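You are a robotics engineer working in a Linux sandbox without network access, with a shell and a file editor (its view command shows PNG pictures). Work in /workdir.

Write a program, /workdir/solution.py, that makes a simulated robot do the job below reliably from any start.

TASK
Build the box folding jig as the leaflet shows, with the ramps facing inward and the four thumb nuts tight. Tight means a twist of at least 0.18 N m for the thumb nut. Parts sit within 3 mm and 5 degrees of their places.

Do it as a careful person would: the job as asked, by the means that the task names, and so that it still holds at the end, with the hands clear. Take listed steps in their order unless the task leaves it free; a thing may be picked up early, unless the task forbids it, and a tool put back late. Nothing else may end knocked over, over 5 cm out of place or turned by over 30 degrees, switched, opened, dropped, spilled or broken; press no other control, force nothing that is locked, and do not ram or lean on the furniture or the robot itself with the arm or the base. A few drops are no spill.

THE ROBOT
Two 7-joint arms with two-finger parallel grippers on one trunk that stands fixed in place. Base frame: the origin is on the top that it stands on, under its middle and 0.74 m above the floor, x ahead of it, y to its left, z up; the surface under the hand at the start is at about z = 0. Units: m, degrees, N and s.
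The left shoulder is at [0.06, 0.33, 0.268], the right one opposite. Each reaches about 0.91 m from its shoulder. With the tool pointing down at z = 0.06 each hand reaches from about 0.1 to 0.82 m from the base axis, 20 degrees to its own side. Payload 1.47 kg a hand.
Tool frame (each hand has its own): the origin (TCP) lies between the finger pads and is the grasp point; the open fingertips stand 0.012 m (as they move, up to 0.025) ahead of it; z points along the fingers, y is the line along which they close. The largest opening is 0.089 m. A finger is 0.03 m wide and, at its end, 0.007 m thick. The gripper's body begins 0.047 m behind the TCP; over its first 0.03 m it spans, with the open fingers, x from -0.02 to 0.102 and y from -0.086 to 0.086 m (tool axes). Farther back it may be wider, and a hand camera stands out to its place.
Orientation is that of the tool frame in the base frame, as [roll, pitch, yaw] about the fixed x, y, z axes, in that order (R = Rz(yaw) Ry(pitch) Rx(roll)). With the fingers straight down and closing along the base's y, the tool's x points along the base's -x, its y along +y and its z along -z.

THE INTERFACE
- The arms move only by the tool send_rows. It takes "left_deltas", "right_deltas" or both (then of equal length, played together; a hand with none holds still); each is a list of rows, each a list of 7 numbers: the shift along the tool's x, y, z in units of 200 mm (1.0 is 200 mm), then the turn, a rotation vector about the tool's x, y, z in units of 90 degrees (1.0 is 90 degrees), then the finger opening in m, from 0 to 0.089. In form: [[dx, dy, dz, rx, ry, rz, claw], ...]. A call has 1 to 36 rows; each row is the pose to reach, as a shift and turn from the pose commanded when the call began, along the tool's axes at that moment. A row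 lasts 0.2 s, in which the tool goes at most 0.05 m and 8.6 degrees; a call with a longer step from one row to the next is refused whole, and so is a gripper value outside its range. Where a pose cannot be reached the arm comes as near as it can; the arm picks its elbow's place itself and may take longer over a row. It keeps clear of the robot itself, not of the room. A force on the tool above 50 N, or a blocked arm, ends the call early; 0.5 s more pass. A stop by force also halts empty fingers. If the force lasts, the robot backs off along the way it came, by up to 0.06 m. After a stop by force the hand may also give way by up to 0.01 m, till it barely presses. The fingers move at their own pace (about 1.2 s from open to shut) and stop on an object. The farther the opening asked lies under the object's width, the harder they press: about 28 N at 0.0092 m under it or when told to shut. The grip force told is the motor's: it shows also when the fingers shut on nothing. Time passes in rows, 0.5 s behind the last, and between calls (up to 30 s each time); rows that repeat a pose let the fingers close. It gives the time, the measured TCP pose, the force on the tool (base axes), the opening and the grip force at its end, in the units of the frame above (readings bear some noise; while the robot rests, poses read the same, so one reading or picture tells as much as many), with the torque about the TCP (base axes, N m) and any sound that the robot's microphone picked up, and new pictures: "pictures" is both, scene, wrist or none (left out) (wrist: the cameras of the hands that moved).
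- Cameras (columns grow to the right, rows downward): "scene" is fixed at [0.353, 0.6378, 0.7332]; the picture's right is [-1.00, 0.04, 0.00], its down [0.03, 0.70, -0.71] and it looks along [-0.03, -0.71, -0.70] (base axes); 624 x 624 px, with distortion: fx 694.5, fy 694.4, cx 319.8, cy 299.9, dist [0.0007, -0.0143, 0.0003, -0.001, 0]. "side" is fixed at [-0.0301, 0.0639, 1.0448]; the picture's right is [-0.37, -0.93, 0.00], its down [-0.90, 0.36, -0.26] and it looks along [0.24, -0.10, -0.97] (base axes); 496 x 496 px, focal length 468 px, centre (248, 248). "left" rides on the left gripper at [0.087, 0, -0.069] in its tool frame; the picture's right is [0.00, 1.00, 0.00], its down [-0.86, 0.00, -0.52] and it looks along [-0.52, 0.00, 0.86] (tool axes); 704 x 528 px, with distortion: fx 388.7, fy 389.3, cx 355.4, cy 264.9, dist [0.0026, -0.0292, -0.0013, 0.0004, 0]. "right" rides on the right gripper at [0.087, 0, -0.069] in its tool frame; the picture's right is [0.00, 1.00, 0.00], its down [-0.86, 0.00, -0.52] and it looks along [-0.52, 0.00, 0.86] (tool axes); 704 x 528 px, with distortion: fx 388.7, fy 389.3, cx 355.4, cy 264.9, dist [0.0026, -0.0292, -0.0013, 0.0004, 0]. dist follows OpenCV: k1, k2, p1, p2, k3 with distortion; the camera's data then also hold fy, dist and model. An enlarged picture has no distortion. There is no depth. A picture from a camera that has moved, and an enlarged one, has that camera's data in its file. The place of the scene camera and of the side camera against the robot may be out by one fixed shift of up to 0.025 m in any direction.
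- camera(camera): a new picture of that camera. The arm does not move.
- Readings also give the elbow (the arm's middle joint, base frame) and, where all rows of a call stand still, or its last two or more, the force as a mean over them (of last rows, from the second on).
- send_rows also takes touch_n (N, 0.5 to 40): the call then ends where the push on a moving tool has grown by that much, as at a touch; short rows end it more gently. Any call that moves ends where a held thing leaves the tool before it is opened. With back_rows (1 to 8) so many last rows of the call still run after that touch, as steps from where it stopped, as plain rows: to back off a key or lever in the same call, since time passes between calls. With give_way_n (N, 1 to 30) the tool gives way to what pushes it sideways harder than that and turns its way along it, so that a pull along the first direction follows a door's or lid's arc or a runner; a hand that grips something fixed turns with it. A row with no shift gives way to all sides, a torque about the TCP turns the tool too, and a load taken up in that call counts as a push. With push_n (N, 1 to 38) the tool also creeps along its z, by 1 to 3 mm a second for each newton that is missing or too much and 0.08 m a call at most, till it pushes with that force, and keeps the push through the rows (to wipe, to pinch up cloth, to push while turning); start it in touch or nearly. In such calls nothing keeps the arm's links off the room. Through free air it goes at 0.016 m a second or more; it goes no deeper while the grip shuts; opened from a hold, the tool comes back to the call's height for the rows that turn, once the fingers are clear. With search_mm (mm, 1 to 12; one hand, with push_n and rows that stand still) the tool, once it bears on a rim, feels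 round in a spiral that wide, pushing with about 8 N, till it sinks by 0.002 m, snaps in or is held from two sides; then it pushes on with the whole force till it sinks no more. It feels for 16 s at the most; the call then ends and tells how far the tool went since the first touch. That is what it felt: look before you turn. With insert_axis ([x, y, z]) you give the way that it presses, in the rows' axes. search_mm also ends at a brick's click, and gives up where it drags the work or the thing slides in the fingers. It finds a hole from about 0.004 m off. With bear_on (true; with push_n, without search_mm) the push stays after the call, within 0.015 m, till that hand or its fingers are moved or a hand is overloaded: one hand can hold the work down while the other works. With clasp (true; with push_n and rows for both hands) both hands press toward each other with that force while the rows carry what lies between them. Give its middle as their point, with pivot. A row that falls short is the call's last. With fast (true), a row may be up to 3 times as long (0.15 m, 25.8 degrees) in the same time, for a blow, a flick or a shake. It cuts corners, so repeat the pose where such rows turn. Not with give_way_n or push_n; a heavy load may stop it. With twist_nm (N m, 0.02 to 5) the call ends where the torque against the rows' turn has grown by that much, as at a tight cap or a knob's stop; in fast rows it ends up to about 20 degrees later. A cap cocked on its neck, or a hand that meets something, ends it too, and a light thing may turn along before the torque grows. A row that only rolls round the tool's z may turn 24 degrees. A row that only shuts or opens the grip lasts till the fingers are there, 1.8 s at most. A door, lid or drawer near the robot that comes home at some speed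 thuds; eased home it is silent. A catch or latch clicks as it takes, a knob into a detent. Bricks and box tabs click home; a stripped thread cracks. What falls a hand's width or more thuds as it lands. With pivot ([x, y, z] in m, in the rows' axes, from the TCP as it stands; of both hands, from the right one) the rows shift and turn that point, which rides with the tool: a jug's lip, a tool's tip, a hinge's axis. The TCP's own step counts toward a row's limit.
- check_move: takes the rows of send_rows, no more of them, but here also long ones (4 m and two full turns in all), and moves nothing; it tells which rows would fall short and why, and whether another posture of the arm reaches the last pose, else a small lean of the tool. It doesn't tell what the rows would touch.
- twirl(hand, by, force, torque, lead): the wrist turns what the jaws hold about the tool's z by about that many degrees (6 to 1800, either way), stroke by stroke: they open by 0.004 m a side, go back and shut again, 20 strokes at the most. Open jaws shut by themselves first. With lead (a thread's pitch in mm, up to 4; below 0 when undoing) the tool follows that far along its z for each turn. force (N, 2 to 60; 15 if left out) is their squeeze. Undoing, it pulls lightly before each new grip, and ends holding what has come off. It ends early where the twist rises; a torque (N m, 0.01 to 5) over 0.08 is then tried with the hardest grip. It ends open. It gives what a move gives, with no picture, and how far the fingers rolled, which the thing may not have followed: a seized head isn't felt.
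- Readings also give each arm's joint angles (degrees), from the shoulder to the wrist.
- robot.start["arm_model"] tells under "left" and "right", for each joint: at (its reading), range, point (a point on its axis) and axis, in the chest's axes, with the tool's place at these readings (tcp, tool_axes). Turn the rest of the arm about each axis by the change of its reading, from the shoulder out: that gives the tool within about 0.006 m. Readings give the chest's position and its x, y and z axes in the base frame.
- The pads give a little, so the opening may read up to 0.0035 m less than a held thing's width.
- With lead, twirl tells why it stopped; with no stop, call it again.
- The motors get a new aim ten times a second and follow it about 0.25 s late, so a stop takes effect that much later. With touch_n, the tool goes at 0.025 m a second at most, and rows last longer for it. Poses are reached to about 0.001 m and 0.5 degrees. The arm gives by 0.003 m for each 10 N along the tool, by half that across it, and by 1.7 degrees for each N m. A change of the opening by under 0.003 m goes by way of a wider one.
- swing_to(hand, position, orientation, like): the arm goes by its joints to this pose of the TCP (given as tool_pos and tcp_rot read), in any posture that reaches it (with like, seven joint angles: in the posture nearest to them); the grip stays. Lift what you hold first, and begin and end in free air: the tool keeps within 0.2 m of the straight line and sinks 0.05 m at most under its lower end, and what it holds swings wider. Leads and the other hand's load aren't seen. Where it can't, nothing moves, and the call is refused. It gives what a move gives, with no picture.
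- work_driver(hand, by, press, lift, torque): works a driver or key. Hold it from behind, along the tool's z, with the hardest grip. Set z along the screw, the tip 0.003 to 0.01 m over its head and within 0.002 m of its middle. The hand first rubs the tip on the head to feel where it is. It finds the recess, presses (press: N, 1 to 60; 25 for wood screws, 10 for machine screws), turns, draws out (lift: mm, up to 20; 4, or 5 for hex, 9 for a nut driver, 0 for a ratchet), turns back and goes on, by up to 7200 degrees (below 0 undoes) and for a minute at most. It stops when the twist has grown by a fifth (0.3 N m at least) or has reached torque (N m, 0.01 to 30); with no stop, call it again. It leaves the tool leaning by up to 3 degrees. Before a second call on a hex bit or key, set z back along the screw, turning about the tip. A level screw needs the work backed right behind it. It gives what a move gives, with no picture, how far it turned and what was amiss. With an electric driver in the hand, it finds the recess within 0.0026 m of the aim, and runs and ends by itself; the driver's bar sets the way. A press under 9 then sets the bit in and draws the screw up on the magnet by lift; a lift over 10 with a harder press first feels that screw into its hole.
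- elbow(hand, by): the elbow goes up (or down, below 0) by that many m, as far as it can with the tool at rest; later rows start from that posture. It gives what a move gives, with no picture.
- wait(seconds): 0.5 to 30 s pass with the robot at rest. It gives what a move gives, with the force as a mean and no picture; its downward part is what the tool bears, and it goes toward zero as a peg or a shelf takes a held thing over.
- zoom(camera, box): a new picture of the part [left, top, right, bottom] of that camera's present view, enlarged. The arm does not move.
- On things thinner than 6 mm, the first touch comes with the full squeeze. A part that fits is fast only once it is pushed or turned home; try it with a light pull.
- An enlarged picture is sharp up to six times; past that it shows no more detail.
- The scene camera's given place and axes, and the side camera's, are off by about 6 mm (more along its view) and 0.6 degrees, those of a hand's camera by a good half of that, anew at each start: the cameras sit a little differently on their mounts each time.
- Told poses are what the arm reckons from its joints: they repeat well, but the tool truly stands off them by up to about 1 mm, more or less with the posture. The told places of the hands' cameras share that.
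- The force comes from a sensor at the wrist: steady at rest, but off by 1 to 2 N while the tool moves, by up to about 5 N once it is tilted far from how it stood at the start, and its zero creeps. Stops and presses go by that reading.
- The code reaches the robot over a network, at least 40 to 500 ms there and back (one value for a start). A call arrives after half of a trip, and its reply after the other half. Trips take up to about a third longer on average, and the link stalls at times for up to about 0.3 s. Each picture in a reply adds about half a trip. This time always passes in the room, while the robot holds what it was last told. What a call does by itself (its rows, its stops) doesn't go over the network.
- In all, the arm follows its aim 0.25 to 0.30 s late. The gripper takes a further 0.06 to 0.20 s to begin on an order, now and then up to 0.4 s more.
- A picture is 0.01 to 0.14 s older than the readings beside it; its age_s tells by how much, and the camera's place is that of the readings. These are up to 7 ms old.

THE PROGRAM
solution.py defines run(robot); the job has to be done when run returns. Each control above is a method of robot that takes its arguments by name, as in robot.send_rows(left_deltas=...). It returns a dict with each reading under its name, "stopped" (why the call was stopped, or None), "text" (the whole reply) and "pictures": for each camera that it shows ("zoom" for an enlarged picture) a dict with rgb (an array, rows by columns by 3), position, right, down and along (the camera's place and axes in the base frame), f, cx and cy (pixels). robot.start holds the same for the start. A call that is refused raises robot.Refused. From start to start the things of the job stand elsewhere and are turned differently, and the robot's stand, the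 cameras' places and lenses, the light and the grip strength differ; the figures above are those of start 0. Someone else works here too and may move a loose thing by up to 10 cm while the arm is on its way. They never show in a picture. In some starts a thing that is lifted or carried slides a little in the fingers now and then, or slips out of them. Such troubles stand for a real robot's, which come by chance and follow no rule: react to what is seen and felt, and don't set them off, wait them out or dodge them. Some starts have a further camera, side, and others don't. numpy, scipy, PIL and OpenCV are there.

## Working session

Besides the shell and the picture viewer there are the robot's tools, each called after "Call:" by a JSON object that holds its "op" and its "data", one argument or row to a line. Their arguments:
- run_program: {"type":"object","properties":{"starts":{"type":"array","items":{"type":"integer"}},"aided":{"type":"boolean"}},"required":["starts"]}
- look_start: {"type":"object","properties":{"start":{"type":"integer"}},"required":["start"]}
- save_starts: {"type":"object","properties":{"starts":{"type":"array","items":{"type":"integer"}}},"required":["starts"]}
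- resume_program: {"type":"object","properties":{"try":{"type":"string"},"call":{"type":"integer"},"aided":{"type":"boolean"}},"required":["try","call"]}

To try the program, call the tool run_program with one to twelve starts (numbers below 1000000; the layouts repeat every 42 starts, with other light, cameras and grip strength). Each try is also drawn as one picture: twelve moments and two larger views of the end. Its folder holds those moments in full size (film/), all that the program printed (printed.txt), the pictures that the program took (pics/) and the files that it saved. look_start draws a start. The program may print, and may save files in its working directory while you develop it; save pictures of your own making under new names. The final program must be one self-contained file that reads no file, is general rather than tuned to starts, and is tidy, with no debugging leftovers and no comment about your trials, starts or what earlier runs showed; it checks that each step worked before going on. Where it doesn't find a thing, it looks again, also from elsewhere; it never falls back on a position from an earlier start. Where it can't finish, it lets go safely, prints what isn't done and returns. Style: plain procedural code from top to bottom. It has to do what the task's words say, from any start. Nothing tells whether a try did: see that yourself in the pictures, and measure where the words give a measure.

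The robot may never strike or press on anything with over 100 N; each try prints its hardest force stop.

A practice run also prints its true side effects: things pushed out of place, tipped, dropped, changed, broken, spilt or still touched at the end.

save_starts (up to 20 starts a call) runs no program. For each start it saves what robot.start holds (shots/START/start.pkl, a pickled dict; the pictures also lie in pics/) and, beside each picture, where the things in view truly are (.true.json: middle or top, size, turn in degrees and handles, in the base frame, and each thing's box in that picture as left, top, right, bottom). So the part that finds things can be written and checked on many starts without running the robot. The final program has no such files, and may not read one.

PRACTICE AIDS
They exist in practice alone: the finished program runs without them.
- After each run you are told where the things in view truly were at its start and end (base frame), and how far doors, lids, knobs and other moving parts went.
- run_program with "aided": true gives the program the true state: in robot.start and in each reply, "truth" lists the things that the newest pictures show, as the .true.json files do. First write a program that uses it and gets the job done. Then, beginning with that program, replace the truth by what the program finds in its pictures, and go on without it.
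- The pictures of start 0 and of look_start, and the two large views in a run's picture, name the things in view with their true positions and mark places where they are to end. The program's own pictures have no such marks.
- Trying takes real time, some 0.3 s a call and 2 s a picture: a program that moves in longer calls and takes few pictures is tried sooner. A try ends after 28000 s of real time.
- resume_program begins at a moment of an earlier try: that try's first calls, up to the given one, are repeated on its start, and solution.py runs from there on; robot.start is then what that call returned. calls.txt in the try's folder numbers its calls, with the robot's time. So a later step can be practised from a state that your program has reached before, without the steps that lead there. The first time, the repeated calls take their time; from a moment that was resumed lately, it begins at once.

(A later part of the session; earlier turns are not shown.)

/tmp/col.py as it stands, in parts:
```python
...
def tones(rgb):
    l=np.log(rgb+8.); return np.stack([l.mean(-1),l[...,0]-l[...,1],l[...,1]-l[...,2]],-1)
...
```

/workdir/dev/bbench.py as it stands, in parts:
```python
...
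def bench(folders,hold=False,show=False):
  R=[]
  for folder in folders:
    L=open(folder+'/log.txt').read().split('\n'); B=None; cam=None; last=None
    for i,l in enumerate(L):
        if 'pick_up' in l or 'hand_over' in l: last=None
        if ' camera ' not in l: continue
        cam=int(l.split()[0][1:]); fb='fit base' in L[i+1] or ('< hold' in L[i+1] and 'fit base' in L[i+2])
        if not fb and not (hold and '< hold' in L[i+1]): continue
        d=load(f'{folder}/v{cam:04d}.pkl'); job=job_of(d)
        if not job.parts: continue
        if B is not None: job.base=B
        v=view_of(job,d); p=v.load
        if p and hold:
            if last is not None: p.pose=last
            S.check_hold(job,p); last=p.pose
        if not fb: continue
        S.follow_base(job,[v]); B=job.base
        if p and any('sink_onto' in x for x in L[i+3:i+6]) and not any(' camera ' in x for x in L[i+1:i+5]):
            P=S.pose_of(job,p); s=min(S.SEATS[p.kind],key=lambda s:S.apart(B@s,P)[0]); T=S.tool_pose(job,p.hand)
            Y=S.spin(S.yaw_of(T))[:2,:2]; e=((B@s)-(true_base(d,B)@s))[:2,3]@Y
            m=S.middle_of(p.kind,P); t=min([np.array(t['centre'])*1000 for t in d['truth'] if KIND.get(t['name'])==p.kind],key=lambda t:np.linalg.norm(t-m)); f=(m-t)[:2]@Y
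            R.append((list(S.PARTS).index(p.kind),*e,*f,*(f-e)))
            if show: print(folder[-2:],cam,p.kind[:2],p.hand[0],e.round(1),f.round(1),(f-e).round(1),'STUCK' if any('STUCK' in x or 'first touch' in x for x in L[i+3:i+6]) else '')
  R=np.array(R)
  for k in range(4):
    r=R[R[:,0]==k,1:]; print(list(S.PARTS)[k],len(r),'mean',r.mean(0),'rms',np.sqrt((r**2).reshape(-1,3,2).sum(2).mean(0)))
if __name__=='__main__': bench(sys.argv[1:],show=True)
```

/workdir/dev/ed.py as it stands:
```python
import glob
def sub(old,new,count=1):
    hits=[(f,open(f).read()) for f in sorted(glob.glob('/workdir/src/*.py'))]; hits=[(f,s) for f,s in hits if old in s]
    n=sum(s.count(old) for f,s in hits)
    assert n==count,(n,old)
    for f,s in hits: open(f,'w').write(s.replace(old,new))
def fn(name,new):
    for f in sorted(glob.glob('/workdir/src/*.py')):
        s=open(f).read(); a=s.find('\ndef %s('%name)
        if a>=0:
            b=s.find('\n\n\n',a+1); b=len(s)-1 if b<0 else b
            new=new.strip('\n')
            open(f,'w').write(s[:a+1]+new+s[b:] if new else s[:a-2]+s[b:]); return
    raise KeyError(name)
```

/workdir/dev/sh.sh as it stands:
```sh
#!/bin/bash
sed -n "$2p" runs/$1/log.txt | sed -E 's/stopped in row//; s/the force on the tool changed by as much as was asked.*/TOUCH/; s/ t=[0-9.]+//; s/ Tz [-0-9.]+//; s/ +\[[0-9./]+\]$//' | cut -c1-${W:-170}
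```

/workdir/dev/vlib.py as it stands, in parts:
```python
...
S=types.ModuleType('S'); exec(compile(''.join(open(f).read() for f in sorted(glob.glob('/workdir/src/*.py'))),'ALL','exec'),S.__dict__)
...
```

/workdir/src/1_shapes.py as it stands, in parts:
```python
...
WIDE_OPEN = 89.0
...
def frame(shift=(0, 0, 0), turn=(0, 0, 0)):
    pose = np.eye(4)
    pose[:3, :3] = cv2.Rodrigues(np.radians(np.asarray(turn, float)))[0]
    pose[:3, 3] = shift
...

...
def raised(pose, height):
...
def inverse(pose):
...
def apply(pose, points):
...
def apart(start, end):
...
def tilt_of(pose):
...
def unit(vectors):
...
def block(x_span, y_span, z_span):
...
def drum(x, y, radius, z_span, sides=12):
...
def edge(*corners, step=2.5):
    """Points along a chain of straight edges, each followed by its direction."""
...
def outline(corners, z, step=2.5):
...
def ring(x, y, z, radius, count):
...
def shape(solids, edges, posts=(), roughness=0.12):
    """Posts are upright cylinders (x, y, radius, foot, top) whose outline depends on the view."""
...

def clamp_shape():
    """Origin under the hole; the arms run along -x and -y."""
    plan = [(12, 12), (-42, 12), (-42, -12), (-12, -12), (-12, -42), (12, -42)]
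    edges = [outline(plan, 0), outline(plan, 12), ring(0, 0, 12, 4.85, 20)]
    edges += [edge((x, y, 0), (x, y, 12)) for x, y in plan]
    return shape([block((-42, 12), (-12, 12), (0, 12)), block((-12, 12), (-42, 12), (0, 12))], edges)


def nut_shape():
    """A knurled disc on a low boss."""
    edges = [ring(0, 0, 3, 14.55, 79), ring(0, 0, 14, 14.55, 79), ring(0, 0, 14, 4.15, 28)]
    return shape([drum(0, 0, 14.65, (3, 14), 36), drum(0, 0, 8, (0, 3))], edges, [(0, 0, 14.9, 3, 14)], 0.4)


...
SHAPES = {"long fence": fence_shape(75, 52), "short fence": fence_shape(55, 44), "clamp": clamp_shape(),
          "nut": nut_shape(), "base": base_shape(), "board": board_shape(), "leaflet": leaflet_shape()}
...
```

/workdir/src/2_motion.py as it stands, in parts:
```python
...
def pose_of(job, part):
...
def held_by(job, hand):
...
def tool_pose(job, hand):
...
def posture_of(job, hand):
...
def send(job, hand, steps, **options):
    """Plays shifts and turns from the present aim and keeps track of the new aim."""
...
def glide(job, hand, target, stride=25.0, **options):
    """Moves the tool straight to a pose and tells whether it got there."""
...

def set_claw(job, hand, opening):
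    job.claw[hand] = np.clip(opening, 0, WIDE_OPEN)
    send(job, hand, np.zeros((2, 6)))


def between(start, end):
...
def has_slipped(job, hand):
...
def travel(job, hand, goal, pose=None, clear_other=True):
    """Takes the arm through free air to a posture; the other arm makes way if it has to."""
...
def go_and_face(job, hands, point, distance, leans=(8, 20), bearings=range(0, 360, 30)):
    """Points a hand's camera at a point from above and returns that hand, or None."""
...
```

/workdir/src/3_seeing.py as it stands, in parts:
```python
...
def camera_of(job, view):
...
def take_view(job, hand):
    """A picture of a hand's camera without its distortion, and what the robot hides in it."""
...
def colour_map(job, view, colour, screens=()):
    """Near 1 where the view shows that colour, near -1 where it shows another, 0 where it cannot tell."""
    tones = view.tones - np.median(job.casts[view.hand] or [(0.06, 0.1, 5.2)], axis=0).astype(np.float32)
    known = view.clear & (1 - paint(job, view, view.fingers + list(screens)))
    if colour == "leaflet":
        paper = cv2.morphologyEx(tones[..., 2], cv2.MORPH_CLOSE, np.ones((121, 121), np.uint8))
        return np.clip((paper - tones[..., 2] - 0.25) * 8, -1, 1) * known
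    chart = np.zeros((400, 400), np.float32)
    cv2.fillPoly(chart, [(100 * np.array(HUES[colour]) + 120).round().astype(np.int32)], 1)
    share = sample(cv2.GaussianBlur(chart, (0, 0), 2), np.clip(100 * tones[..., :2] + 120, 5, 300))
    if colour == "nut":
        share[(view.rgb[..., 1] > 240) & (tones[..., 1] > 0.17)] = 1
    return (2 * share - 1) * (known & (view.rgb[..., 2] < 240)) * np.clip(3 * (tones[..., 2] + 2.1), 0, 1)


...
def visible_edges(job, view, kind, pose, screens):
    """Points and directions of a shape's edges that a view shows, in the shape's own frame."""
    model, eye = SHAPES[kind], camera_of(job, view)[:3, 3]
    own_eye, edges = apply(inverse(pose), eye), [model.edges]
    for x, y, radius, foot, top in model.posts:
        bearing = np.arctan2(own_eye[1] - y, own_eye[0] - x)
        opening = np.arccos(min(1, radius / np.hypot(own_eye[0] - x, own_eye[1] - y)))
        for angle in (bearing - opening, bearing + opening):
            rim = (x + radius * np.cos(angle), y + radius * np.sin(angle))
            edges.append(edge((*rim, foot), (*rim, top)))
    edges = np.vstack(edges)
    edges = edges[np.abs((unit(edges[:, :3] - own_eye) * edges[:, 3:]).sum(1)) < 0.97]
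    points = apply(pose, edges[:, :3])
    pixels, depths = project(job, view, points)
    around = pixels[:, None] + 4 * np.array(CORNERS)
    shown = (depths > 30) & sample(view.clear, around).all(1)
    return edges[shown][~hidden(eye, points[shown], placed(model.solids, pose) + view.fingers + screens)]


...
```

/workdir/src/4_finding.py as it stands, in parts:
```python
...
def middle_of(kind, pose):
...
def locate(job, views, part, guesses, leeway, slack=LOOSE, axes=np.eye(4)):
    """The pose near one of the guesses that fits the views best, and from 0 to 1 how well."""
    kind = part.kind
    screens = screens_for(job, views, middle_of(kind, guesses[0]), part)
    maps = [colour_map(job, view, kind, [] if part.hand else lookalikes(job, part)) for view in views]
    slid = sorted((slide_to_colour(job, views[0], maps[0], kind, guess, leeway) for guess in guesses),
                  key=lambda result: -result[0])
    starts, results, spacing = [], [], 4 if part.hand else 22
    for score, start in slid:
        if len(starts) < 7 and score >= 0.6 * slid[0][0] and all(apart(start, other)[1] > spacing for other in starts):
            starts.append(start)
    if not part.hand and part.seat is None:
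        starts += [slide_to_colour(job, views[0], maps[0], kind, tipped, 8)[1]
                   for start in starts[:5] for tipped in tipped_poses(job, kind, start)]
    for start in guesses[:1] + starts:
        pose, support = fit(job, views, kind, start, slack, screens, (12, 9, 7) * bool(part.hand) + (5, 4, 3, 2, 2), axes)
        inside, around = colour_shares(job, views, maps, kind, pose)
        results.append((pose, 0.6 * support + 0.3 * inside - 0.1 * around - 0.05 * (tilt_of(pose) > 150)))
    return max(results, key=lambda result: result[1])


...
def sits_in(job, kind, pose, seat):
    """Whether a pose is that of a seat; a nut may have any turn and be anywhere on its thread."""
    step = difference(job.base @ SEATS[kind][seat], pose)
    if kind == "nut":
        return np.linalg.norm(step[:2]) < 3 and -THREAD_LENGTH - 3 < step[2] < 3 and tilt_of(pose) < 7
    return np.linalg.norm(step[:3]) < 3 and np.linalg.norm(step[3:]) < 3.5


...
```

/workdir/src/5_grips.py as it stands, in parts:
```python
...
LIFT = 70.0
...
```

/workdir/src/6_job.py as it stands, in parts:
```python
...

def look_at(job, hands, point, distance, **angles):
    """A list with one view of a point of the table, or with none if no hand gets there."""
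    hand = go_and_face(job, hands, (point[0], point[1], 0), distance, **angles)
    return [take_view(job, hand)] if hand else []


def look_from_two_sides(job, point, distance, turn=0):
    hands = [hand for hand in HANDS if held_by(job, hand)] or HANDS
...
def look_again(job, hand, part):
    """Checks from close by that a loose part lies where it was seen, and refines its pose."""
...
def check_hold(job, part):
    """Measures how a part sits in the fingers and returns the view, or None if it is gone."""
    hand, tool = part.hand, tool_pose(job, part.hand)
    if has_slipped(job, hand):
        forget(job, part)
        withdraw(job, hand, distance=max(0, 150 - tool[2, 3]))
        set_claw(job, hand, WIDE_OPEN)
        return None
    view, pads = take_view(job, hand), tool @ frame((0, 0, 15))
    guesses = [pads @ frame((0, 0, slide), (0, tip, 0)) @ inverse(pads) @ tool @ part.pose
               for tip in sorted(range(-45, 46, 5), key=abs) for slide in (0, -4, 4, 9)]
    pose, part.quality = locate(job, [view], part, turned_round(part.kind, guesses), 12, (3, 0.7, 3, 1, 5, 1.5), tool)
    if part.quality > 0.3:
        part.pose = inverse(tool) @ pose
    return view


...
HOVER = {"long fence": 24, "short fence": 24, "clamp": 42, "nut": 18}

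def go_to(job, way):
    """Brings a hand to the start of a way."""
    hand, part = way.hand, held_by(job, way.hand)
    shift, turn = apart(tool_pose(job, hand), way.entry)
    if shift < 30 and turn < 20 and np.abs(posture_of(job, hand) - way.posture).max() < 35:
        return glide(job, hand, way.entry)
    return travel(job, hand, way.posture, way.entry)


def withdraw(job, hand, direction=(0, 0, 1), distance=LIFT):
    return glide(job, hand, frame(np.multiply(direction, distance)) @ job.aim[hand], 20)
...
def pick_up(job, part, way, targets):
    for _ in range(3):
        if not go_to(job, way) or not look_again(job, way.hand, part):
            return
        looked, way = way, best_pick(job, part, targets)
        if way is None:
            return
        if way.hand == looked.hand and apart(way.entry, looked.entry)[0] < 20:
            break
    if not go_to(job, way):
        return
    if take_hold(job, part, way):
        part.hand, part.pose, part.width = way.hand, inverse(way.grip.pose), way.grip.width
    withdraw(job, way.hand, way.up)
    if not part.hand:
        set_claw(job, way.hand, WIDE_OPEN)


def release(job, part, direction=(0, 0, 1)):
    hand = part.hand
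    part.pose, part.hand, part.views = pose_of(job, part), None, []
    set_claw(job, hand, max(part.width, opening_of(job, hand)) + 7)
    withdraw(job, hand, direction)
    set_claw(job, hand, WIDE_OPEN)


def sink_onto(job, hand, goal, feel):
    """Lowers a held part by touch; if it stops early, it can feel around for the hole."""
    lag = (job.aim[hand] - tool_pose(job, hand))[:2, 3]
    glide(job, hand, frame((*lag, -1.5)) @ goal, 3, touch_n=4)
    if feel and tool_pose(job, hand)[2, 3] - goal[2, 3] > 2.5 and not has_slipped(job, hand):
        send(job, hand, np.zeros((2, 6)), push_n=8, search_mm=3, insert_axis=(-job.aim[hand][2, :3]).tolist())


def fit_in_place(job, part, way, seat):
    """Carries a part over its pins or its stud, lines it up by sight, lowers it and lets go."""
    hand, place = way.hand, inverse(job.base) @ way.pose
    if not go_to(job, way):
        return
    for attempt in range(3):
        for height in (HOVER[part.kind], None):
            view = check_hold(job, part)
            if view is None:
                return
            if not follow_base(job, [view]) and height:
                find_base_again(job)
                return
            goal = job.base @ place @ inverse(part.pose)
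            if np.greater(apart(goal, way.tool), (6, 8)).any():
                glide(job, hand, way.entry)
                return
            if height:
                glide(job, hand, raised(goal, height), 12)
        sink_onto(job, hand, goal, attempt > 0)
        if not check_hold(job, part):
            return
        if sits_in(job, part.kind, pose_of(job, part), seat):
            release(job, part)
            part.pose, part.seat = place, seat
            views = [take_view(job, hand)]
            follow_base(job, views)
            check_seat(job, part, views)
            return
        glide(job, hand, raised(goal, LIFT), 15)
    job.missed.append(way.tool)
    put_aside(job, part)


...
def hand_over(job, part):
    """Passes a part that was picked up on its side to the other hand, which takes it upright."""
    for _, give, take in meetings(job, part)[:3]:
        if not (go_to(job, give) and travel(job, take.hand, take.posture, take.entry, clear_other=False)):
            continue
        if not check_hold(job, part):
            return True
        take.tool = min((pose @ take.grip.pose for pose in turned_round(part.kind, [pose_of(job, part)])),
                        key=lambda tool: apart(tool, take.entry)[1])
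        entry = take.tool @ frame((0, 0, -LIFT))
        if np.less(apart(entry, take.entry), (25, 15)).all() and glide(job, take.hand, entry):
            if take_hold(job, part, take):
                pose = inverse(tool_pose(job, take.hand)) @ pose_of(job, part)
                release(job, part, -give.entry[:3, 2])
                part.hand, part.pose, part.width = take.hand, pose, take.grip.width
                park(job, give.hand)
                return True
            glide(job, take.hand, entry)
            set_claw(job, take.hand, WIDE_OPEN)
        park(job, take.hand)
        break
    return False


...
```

View /tmp/o.png

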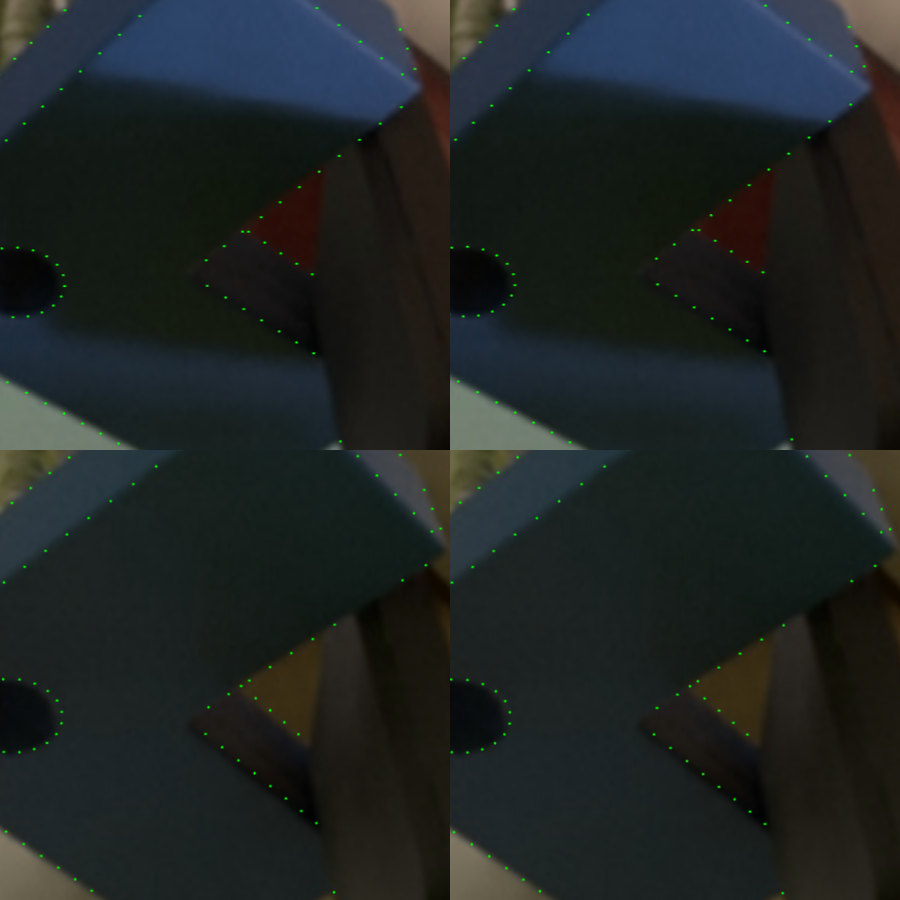

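```bash
cd /workdir && python3 - <<'E'
import sys; sys.path.insert(0,'dev')
from ed import *
fn('clamp_shape','''def clamp_shape(half=11.75, arm=41.75):
    """Origin under the hole; the arms run along -x and -y."""
    plan = [(half, half), (-arm, half), (-arm, -half), (-half, -half), (-half, -arm), (half, -arm)]
    edges = [outline(plan, 0), outline(plan, 12), ring(0, 0, 12, 4.85, 20)]
    edges += [edge((x, y, 0), (x, y, 12)) for x, y in plan]
    return shape([block((-arm, half), (-half, half), (0, 12)), block((-half, half), (-arm, half), (0, 12))], edges)
''')
fn('nut_shape','''def nut_shape():
    """A knurled disc on a low boss."""
    edges = [ring(0, 0, 3.8, 14.5, 79), ring(0, 0, 14, 14.5, 79), ring(0, 0, 14, 4.2, 28)]
    return shape([drum(0, 0, 14.6, (3.8, 14), 36), drum(0, 0, 8, (0, 4))], edges, [(0, 0, 14.85, 4, 14)], 0.4)
''')
sub("""        share[(view.rgb[..., 1] > 240) & (tones[..., 1] > 0.17)] = 1
""","""        glare = view.rgb[..., 1] > 0.9 * np.percentile(view.rgb[::3, ::3, 1], 99.9)
        share[glare] = np.where(tones[glare, 1] > 0.17, 1, 0.5)
""")
E
python3 dev/bbench.py runs/016_* | tail -4
cat > /tmp/a.py <<'E'
import sys; sys.path.insert(0,'/workdir/dev')
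from bbench import *
F=sorted(glob.glob('runs/016_*')); E0=S.SHAPES['base'].edges
for z in (None,0.5):
    if z is not None: S.SHAPES['base'].edges=np.vstack([E0,S.outline([(130 * sx, 110 * sy) for sx, sy in S.CORNERS], z, 6)])
    print(z); bench(F,True)
E
time python3 /tmp/a.py
```

```text
long fence 8 mean [-0.05 -0.07 -0.5  -0.14 -0.45 -0.06] rms [0.93 1.17 0.83]
short fence 8 mean [ 0.3   0.31 -0.14  0.34 -0.43  0.02] rms [1.04 1.21 0.93]
clamp 22 mean [ 0.2   0.33 -1.05  0.32 -1.25 -0.01] rms [1.31 1.65 1.53]
nut 37 mean [ 0.02  0.14 -1.31  0.09 -1.33 -0.06] rms [1.56 1.83 1.83]
None
long fence 8 mean [-0.05 -0.07  3.8   0.36  3.85  0.43] rms [ 0.93 12.02 11.66]
short fence 8 mean [ 0.29  0.31 -0.15  0.31 -0.45 -0.  ] rms [1.05 1.1  0.71]
clamp 22 mean [ 0.2   0.33 -0.09  0.32 -0.29 -0.01] rms [1.31 1.17 0.85]
nut 37 mean [ 0.02  0.15  0.1   0.12  0.09 -0.03] rms [1.57 1.21 1.27]
0.5
long fence 8 mean [-0.05 -0.07  3.8   0.36  3.85  0.43] rms [ 0.93 12.02 11.66]
short fence 8 mean [ 0.29  0.31 -0.15  0.31 -0.45 -0.  ] rms [1.05 1.1  0.71]
clamp 22 mean [-0.06  0.27 -0.09  0.32 -0.03  0.04] rms [1.31 1.17 0.89]
nut 37 mean [-0.39  0.23  0.1   0.12  0.49 -0.11] rms [1.48 1.21 1.34]
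real	5m6.923s
user	5m10.604s
sys	0m8.352s
```

```bash
cd /workdir && sed -i "s/'rms',np.sqrt((r\*\*2).reshape(-1,3,2).sum(2).mean(0)))/'rms',np.sqrt((r**2).reshape(-1,3,2).sum(2).mean(0)),'sd',r.std(0)[4:])/" dev/bbench.py; cat > /tmp/a.py <<'E'
import sys; sys.path.insert(0,'/workdir/dev')
from bbench import *
F=sorted(glob.glob('runs/016_*')); B=S.SHAPES['base']; E0=B.edges; P0=B.posts
for z,k in eval(sys.argv[1]):
    B.edges=np.vstack([E0]+[S.outline([(130 * sx, 110 * sy) for sx, sy in S.CORNERS], z or 0, 6)]*(z is not None)+[S.ring(101*sx,81*sy,72,3,10) for sx,sy in S.CORNERS]*(k-1)); B.posts=P0*k
    print(z,k); bench(F)
E
python3 /tmp/a.py "(None,1),(-1,1),(-2,1)" | grep -v fence > /tmp/1 & python3 /tmp/a.py "(None,4),(-1,4),(-1,8)" | grep -v fence; wait; cat /tmp/1
```

```text
None 4
clamp 22 mean [ 0.2   0.37 -1.05  0.32 -1.25 -0.06] rms [1.32 1.65 1.53] sd [0.53 0.69]
nut 37 mean [ 0.06  0.22 -1.31  0.09 -1.37 -0.14] rms [1.42 1.83 1.81] sd [1.05 0.5 ]
-1 4
clamp 22 mean [ 0.1   0.36 -1.05  0.32 -1.15 -0.05] rms [1.32 1.65 1.46] sd [0.58 0.69]
nut 37 mean [-0.35  0.08 -1.31  0.09 -0.95  0.01] rms [2.03 1.83 2.29] sd [1.85 0.95]
-1 8
clamp 22 mean [ 0.12  0.39 -1.05  0.32 -1.17 -0.07] rms [1.34 1.65 1.48] sd [0.59 0.69]
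nut 37 mean [-0.24  0.06 -1.31  0.09 -1.07  0.02] rms [2.05 1.83 2.36] sd [1.87 0.95]
None 1
clamp 22 mean [ 0.2   0.33 -1.05  0.32 -1.25 -0.01] rms [1.31 1.65 1.53] sd [0.53 0.71]
nut 37 mean [ 0.02  0.14 -1.31  0.09 -1.33 -0.06] rms [1.56 1.83 1.83] sd [0.95 0.81]
-1 1
clamp 22 mean [-0.05  0.27 -1.05  0.32 -1.    0.05] rms [1.31 1.65 1.4 ] sd [0.63 0.75]
nut 37 mean [-0.38  0.26 -1.31  0.09 -0.92 -0.17] rms [1.56 1.83 1.62] sd [1.04 0.8 ]
-2 1
clamp 22 mean [-0.    0.3  -1.05  0.32 -1.04  0.02] rms [1.3  1.65 1.45] sd [0.64 0.78]
nut 37 mean [-0.36  0.27 -1.31  0.09 -0.95 -0.18] rms [1.59 1.83 1.63] sd [1.02 0.83]
```

```bash
cd /workdir && cat > /tmp/a.py <<'E'
import sys; sys.path.insert(0,'/workdir/dev')
from bbench import *
F=sorted(glob.glob('runs/016_*')); B=S.SHAPES['base']; E0=B.edges; P0=B.posts; VE=S.visible_edges
def ve(job,view,kind,pose,screens):
    e=VE(job,view,kind,pose,screens)
    if kind=='base' and G:
        eye=S.apply(S.inverse(pose),S.camera_of(job,view)[:3,3]); n=np.c_[e[:,4],-e[:,3]]; r=S.unit(eye-e[:,:3]); g=(r[:,:2]*n).sum(1)
        e=e[~((abs(e[:,2]-27.3)<.01)&(g>0)&(g<G))]
    return e
S.visible_edges=ve
for G,k,kr in eval(sys.argv[1]):
    B.edges=np.vstack([E0]+[S.ring(101*sx,81*sy,72,3,10) for sx,sy in S.CORNERS]*(kr-1)); B.posts=P0*k
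    print(G,k,kr); bench(F,show=len(sys.argv)>2)
E
python3 /tmp/a.py "(.2,1,1),(.2,4,4),(.2,3,1)" | grep -v fence > /tmp/1 & python3 /tmp/a.py "(1,3,3),(.12,3,3),(0,3,1)" | grep -v fence; wait; cat /tmp/1
```

```text
1 3 3
clamp 22 mean [ 0.19  0.36 -1.05  0.32 -1.24 -0.04] rms [1.31 1.65 1.52] sd [0.54 0.7 ]
nut 37 mean [ 0.3   0.21 -1.31  0.09 -1.6  -0.12] rms [1.38 1.83 1.95] sd [0.97 0.51]
0.12 3 3
clamp 22 mean [ 0.2   0.36 -1.05  0.32 -1.25 -0.05] rms [1.32 1.65 1.53] sd [0.53 0.69]
nut 37 mean [ 0.02  0.24 -1.31  0.09 -1.33 -0.16] rms [1.41 1.83 1.78] sd [1.04 0.53]
0 3 1
clamp 22 mean [ 0.21  0.37 -1.05  0.32 -1.26 -0.05] rms [1.32 1.65 1.53] sd [0.54 0.69]
nut 37 mean [ 0.04  0.27 -1.31  0.09 -1.35 -0.18] rms [1.51 1.83 1.73] sd [0.89 0.57]
0.2 1 1
clamp 22 mean [ 0.1   0.24 -1.05  0.32 -1.14  0.08] rms [1.31 1.65 1.47] sd [0.46 0.81]
nut 37 mean [-0.01  0.18 -1.31  0.09 -1.3  -0.09] rms [1.54 1.83 1.84] sd [1.01 0.82]
0.2 4 4
clamp 22 mean [ 0.2   0.37 -1.05  0.32 -1.25 -0.05] rms [1.31 1.65 1.53] sd [0.55 0.69]
nut 37 mean [ 0.15  0.23 -1.31  0.09 -1.46 -0.14] rms [1.43 1.83 1.87] sd [1.05 0.51]
0.2 3 1
clamp 22 mean [ 0.2   0.36 -1.05  0.32 -1.24 -0.05] rms [1.31 1.65 1.53] sd [0.55 0.7 ]
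nut 37 mean [ 0.05  0.24 -1.31  0.09 -1.35 -0.15] rms [1.34 1.83 1.64] sd [0.74 0.53]
```

```bash
cd /workdir && python3 - <<'E'
import sys; sys.path.insert(0,'dev')
from ed import *
sub("edges.append(edge((*rim, foot), (*rim, top)))","edges.append(edge((*rim, foot), (*rim, top), step=1))")
fn('set_claw','''def set_claw(job, hand, opening):
    if job.claw[hand] != min(opening, WIDE_OPEN):
        job.claw[hand] = min(opening, WIDE_OPEN)
        send(job, hand, np.zeros((2, 6)))
''')
fn('look_at','''def look_at(job, hands, point, distance, **angles):
    """A list with one view of a point of the table, or with none if no hand gets there."""
    hand = go_and_face(job, hands, (point[0], point[1], 0), distance, **angles)
    if hand and not held_by(job, hand):
        set_claw(job, hand, WIDE_OPEN)
    return [take_view(job, hand)] if hand else []
''')
fn('go_to','''def go_to(job, way):
    """Brings a hand to the start of a way, with empty fingers open as wide as the way needs."""
    hand = way.hand
    if not held_by(job, hand):
        set_claw(job, hand, way.opening)
    shift, turn = apart(tool_pose(job, hand), way.entry)
    if shift < 30 and turn < 20 and np.abs(posture_of(job, hand) - way.posture).max() < 35:
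        return glide(job, hand, way.entry)
    return travel(job, hand, way.posture, way.entry)
''')
sub("""        withdraw(job, hand, distance=max(0, 150 - tool[2, 3]))
        set_claw(job, hand, WIDE_OPEN)
""","""        withdraw(job, hand, distance=max(0, 150 - tool[2, 3]))
        set_claw(job, hand, part.width)
""")
sub("""    if not part.hand:
        set_claw(job, way.hand, WIDE_OPEN)
""","""    if not part.hand:
        look_again(job, way.hand, part)
""")
sub("""    withdraw(job, hand, direction)
    set_claw(job, hand, WIDE_OPEN)
""","""    withdraw(job, hand, direction)
""")
sub("""            glide(job, take.hand, entry)
            set_claw(job, take.hand, WIDE_OPEN)
""","""            glide(job, take.hand, entry)
""")
fn('sink_onto','''def sink_onto(job, hand, goal):
    """Lowers a held part by touch; if it stops early, it feels around for the hole."""
    lag = (job.aim[hand] - tool_pose(job, hand))[:2, 3]
    glide(job, hand, frame((*0.7 * lag, -1.5)) @ goal, 3, touch_n=4)
    if tool_pose(job, hand)[2, 3] - goal[2, 3] > 3 and not has_slipped(job, hand):
        send(job, hand, np.zeros((2, 6)), push_n=8, search_mm=3, insert_axis=(-job.aim[hand][2, :3]).tolist())
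''')
sub("    for attempt in range(3):\n        for height in (HOVER","    for _ in range(3):\n        for height in (HOVER")
sub("""        sink_onto(job, hand, goal, attempt > 0)
        if not check_hold(job, part):
            return
        if sits_in(job, part.kind, pose_of(job, part), seat):
""","""        sink_onto(job, hand, goal)
        if not check_hold(job, part):
            return
        offset = middle_of(part.kind, pose_of(job, part)) - middle_of(part.kind, job.base @ place)
        if offset[2] < 3.5 and np.linalg.norm(offset[:2]) < 7:
""")
sub("        glide(job, hand, raised(goal, LIFT), 15)\n","        withdraw(job, hand, distance=way.entry[2, 3] - job.aim[hand][2, 3])\n")
sub("return np.linalg.norm(step[:3]) < 3 and np.linalg.norm(step[3:]) < 3.5","return np.linalg.norm(step[:3]) < 3 and np.linalg.norm(step[3:]) < 4.5")
sub("""        results.append((pose, 0.6 * support + 0.3 * inside - 0.1 * around - 0.05 * (tilt_of(pose) > 150)))
""","""        surprise = 0.02 * bool(results) + 0.05 * (tilt_of(pose) > 150)
        results.append((pose, 0.6 * support + 0.3 * inside - 0.1 * around - surprise))
""")
E
grep -n "def tighten" -A32 src/6_job.py | head -5; grep -h -A1 "twirl" runs/016_start22/log.txt | sed -E 's/ Tz [-0-9.]+//' | cut -c1-210 | head -40
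```

```text
384:def tighten(job, nut):
385-    """Runs a nut down its stud till the twist is reached."""
386-    options = turning_ways(job, nut)
387-    job.tightenings += 1
388-    if not options or job.tightenings > 14:
#276 twirl l t=562.5 [427.4, 28.9, 84.1] [179.8, -0.1, 134.4] F [0.2, 0.6, 0.5] w 44.0  !['fingers rolled: 720.0', 'strokes: 5'] [532]
#277 send_ l t=564.7 [427.7, 29.2, 84.5] [179.7, 0.1, 96.6] F [0.2, 0.5, 0.7] w 42.0  !['left hand out of reach, approached as far as the arm can: row 6 (row 6: joint 7 at its end (1 is at the shoulder); short 
--
#288 twirl l t=635.3 [427.7, 28.7, 83.5] [179.7, -0.8, -105.5] F [-0.1, 0.3, 0.3] w 44.0  !['fingers rolled: 720.0', 'strokes: 6'] [596]
#289 send_ l t=637.0 [428.2, 30.2, 85.9] [180.0, 0.0, -105.0] F [-0.1, 0.3, 0.3] w 42.0   [598]
#290 twirl l t=689.0 [427.4, 29.2, 82.7] [-179.5, -0.2, -105.2] F [0.1, 0.2, 0.6] w 44.5  !['fingers rolled: 720.0', 'strokes: 6'] [653]
#291 send_ l t=690.1 [428.0, 30.2, 86.1] [-180.0, 0.0, -105.3] F [0.0, 0.1, 0.6] w 41.5   [654]
#292 twirl l t=703.1 [428.5, 30.4, 85.8] [-180.0, -0.1, -123.5] F [0.3, 0.1, 0.5] w 44.5  !['fingers rolled: 10.0', 'strokes: 2', 'stopped: the twist at the wrist rose to the torque asked for'] [672]
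#293 send_ l t=704.9 [428.2, 30.2, 156.4] [179.9, -0.1, -123.5] F [0.1, 0.1, 0.3] w 42.0   [673]
--
#325 twirl l t=819.2 [265.1, 30.0, 82.9] [-179.9, -0.4, -60.6] F [0.2, 0.4, 0.6] w 44.0  !['fingers rolled: 720.0', 'strokes: 6'] [812]
#326 send_ l t=821.0 [267.0, 31.2, 86.3] [179.8, 0.1, -60.7] F [0.0, 0.2, 0.5] w 42.0   [813]
#327 twirl l t=873.0 [265.3, 30.1, 84.5] [179.3, 0.2, -60.3] F [0.1, 0.4, 0.9] w 44.0  !['fingers rolled: 720.0', 'strokes: 6'] [891]
#328 send_ l t=874.7 [266.0, 30.5, 86.1] [180.0, -0.1, -60.4] F [0.2, 0.6, 0.4] w 41.5   [893]
#329 twirl l t=926.7 [264.6, 30.3, 83.0] [-179.9, -0.9, -60.4] F [0.3, 0.6, 0.3] w 44.5  !['fingers rolled: 720.0', 'strokes: 6'] [958]
#330 send_ l t=928.5 [266.6, 31.8, 86.6] [-179.8, 0.0, -60.4] F [0.0, 0.5, 0.4] w 42.0   [960]
#331 twirl l t=941.5 [264.8, 30.8, 86.4] [-180.0, -0.1, -78.7] F [0.1, 0.4, 0.4] w 44.5  !['fingers rolled: 10.0', 'strokes: 2', 'stopped: the twist at the wrist rose to the torque asked for'] [977]
#332 send_ l t=943.2 [264.7, 31.0, 156.9] [179.9, 0.0, -78.7] F [0.1, 0.4, 0.4] w 41.5   [978]
--
#365 twirl l t=1058.6 [428.7, 230.1, 83.0] [-179.6, -0.7, -60.7] F [0.1, 0.4, 0.4] w 44.7  !['fingers rolled: 720.0', 'strokes: 6'] [1098]
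#366 send_ l t=1059.8 [429.1, 231.0, 85.8] [179.9, 0.1, -60.7] F [0.2, 0.5, 0.5] w 41.5   [1099]
#367 twirl l t=1111.6 [428.6, 230.5, 83.8] [179.6, 0.3, -60.9] F [0.2, 0.3, 0.5] w 44.7  !['fingers rolled: 720.0', 'strokes: 6'] [1148]
#368 send_ l t=1112.8 [429.4, 230.1, 85.9] [179.8, -0.2, -60.4] F [-0.1, 0.5, 0.6] w 41.5   [1149]
#369 twirl l t=1166.1 [428.4, 230.7, 82.0] [179.8, -0.8, -60.7] F [0.4, 0.3, 0.4] w 44.7  !['fingers rolled: 720.0', 'strokes: 6'] [1202]
#370 send_ l t=1167.3 [428.7, 231.0, 87.0] [179.9, 0.0, -60.2] F [0.5, 0.5, 0.3] w 41.5   [1203]
#371 twirl l t=1181.9 [428.3, 230.8, 86.7] [180.0, -0.1, -28.7] F [0.2, 0.4, 0.4] w 45.2  !['fingers rolled: 27.0', 'strokes: 2', 'stopped: the twist at the wrist rose to the torque asked for'] [1223]
#372 send_ l t=1183.7 [428.5, 230.7, 156.7] [180.0, -0.1, -28.7] F [0.4, 0.5, 0.4] w 42.5   [1225]
--
#414 twirl l t=1299.4 [266.1, 232.0, 82.8] [-179.7, -0.2, -75.9] F [0.0, 0.3, 0.3] w 44.0  !['fingers rolled: 720.0', 'strokes: 5'] [1396]
#415 send_ l t=1305.6 [267.2, 231.5, 85.2] [179.8, 0.2, 104.4] F [0.0, 0.5, 0.2] w 42.5   [1402]
#416 twirl l t=1365.8 [265.9, 231.8, 82.3] [-179.4, -0.3, -75.8] F [0.1, 0.4, 0.3] w 44.0  !['fingers rolled: 720.0', 'strokes: 6'] [1495]
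#417 send_ l t=1372.0 [267.0, 232.0, 85.5] [179.7, 0.2, 104.6] F [0.1, 0.4, 0.2] w 42.0   [1501]
#418 twirl l t=1432.3 [266.2, 232.4, 83.3] [-179.4, -0.4, -76.0] F [0.5, 0.4, 0.6] w 44.5  !['fingers rolled: 720.0', 'strokes: 6'] [1603]
#419 send_ l t=1438.5 [267.2, 231.4, 85.1] [179.9, 0.1, 104.6] F [0.5, 0.5, 0.6] w 42.0   [1607]
#420 twirl l t=1459.6 [266.0, 231.6, 85.5] [-180.0, 0.1, -90.0] F [0.7, 0.5, 0.4] w 44.5  !['fingers rolled: 10.0', 'strokes: 2', 'stopped: the twist at the wrist rose to the torque asked for'] [1640]
#421 send_ l t=1461.4 [265.4, 231.4, 156.0] [-179.8, 0.0, -89.8] F [0.8, 0.3, 0.4] w 41.5   [1642]
```

```bash
cd /workdir; grep -h -E -A4 "> tighten|twirl" runs/016_start4/log.txt | grep -E "tighten|twirl|swing|out of" | sed -E 's/ F .* w / /; s/ t=[0-9.]+//' | cut -c1-170 | head -60
```

```text
> tighten nu[ 349.6 -257.3   70.8] y-171 t0 seat2
#285 twirl r [350.5, -257.9, 84.0] [179.9, -0.5, -171.1] 44.7  !['fingers rolled: 720.0', 'strokes: 5'] [617]
#287 twirl r [350.3, -258.0, 82.5] [179.8, -0.6, -171.3] 44.7  !['fingers rolled: 720.0', 'strokes: 5'] [661]
#288 send_ r [350.5, -258.1, 82.8] [180.0, -0.5, 149.4] 41.7  !["right hand out of reach, approached as far as the arm can: row 7 (row 7: the arm would meet the robot's b
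#289 send_ r [350.5, -257.9, 83.0] [179.9, -0.5, 149.5] 41.7  !["right hand out of reach, approached as far as the arm can: row 1 (row 1: the arm would meet the robot's b
> tighten nu[ 350.5 -257.4   71. ] y99 t0 seat2
#292 swing r [350.7, -257.4, 155.8] [-179.8, 0.0, -96.0] 88.8 q [10, -29, 4, 156, 2, 52, 108] off 1  [670]
#296 twirl r [350.4, -258.0, 83.6] [179.5, -0.3, -97.2] 44.4  !['fingers rolled: 720.0', 'strokes: 6'] [744]
#298 twirl r [350.4, -256.9, 85.8] [-179.8, 0.0, -109.5] 44.4  !['fingers rolled: 10.0', 'strokes: 2', 'stopped: the twist at the wrist rose to the torque asked for'] [76
> tighten nu[319.8 -57.8  71. ] y-171 t0 seat3
#331 twirl r [319.0, -58.7, 84.4] [179.6, -0.1, 8.9] 44.1  !['fingers rolled: 720.0', 'strokes: 6'] [908]
#333 twirl r [319.4, -58.6, 82.5] [179.8, 0.0, 9.1] 44.1  !['fingers rolled: 720.0', 'strokes: 6'] [961]
#335 twirl r [319.2, -58.6, 83.3] [179.6, -0.2, 8.8] 44.4  !['fingers rolled: 720.0', 'strokes: 6'] [1023]
#337 twirl r [320.1, -58.4, 85.7] [179.6, -0.1, -8.1] 44.4  !['fingers rolled: 10.0', 'strokes: 2', 'stopped: the twist at the wrist rose to the torque asked for'] [1040]
> tighten nu[159.5 -82.6  70.9] y114 t0 seat0
#364 twirl r [158.9, -83.4, 83.2] [179.4, -0.1, -66.2] 44.1  !['fingers rolled: 720.0', 'strokes: 5'] [1149]
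#366 twirl r [158.6, -83.2, 82.6] [-179.8, -0.5, -66.3] 44.1  !['fingers rolled: 720.0', 'strokes: 5'] [1198]
#368 twirl r [158.6, -83.3, 83.5] [179.7, -0.8, -66.5] 44.4  !['fingers rolled: 720.0', 'strokes: 5'] [1262]
#370 twirl r [158.7, -83.8, 85.7] [-180.0, 0.3, -84.1] 44.4  !['fingers rolled: 10.0', 'strokes: 2', 'stopped: the twist at the wrist rose to the torque asked for'] [1280
> tighten nu[ 190.3 -282.5   70.9] y-126 t0 seat1
#420 twirl r [190.4, -283.5, 85.5] [-179.9, -0.2, -51.1] 44.7  !['fingers rolled: 105.0', 'strokes: 2'] [1434]
#422 twirl r [190.8, -284.2, 85.4] [-180.0, 0.2, -51.2] 44.1  !['fingers rolled: 105.0', 'strokes: 2'] [1453]
#424 twirl r [190.1, -282.7, 85.4] [-180.0, 0.0, -51.1] 44.7  !['fingers rolled: 105.0', 'strokes: 2'] [1469]
#426 twirl r [190.3, -283.5, 86.4] [179.9, 0.1, -51.2] 44.1  !['fingers rolled: 105.0', 'strokes: 2'] [1487]
#428 twirl r [190.0, -282.7, 84.9] [179.8, -0.3, -50.9] 44.7  !['fingers rolled: 105.0', 'strokes: 2'] [1506]
#430 twirl r [190.5, -283.7, 85.3] [-179.8, 0.2, -51.2] 44.1  !['fingers rolled: 105.0', 'strokes: 2'] [1526]
#432 twirl r [190.1, -283.8, 85.9] [-179.8, 0.0, -51.2] 44.7  !['fingers rolled: 105.0', 'strokes: 2'] [1544]
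#434 twirl r [190.9, -284.3, 85.5] [-180.0, 0.0, -51.1] 44.1  !['fingers rolled: 105.0', 'strokes: 2'] [1563]
#436 twirl r [190.5, -283.7, 85.7] [179.9, 0.1, -51.1] 44.7  !['fingers rolled: 105.0', 'strokes: 2'] [1584]
#438 twirl r [190.7, -283.3, 85.8] [-180.0, 0.1, -51.1] 44.1  !['fingers rolled: 105.0', 'strokes: 2'] [1604]
#440 twirl r [190.3, -283.3, 85.4] [179.8, 0.0, -50.8] 44.7  !['fingers rolled: 105.0', 'strokes: 2'] [1625]
#442 twirl r [190.6, -283.8, 86.0] [-179.7, -0.4, -51.4] 44.1  !['fingers rolled: 105.0', 'strokes: 2'] [1646]
#444 twirl r [190.0, -282.7, 85.2] [180.0, 0.1, -51.2] 44.7  !['fingers rolled: 105.0', 'strokes: 2'] [1667]
#446 twirl r [190.5, -283.8, 85.4] [-180.0, 0.1, -50.9] 44.4  !['fingers rolled: 105.0', 'strokes: 2'] [1684]
#448 twirl r [190.4, -283.8, 85.5] [180.0, 0.0, -51.3] 45.3  !['fingers rolled: 105.0', 'strokes: 2'] [1700]
#450 twirl r [190.3, -283.9, 86.0] [-180.0, 0.1, -51.2] 44.4  !['fingers rolled: 105.0', 'strokes: 2'] [1717]
#452 twirl r [190.9, -283.9, 85.6] [179.9, 0.0, -50.8] 45.3  !['fingers rolled: 105.0', 'strokes: 2'] [1734]
#454 twirl r [190.3, -282.5, 85.5] [179.9, -0.3, -51.1] 44.4  !['fingers rolled: 105.0', 'strokes: 2'] [1748]
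#456 twirl r [190.4, -283.6, 85.6] [-179.9, 0.2, -51.3] 45.3  !['fingers rolled: 105.0', 'strokes: 2'] [1762]
#458 twirl r [190.4, -283.7, 85.7] [179.9, 0.1, -51.2] 44.4  !['fingers rolled: 105.0', 'strokes: 2'] [1777]
#460 twirl r [189.5, -282.7, 85.4] [180.0, -0.1, -42.9] 45.6  !['fingers rolled: 63.0', 'strokes: 3', 'stopped: the twist at the wrist rose to the torque asked for'] [180
```

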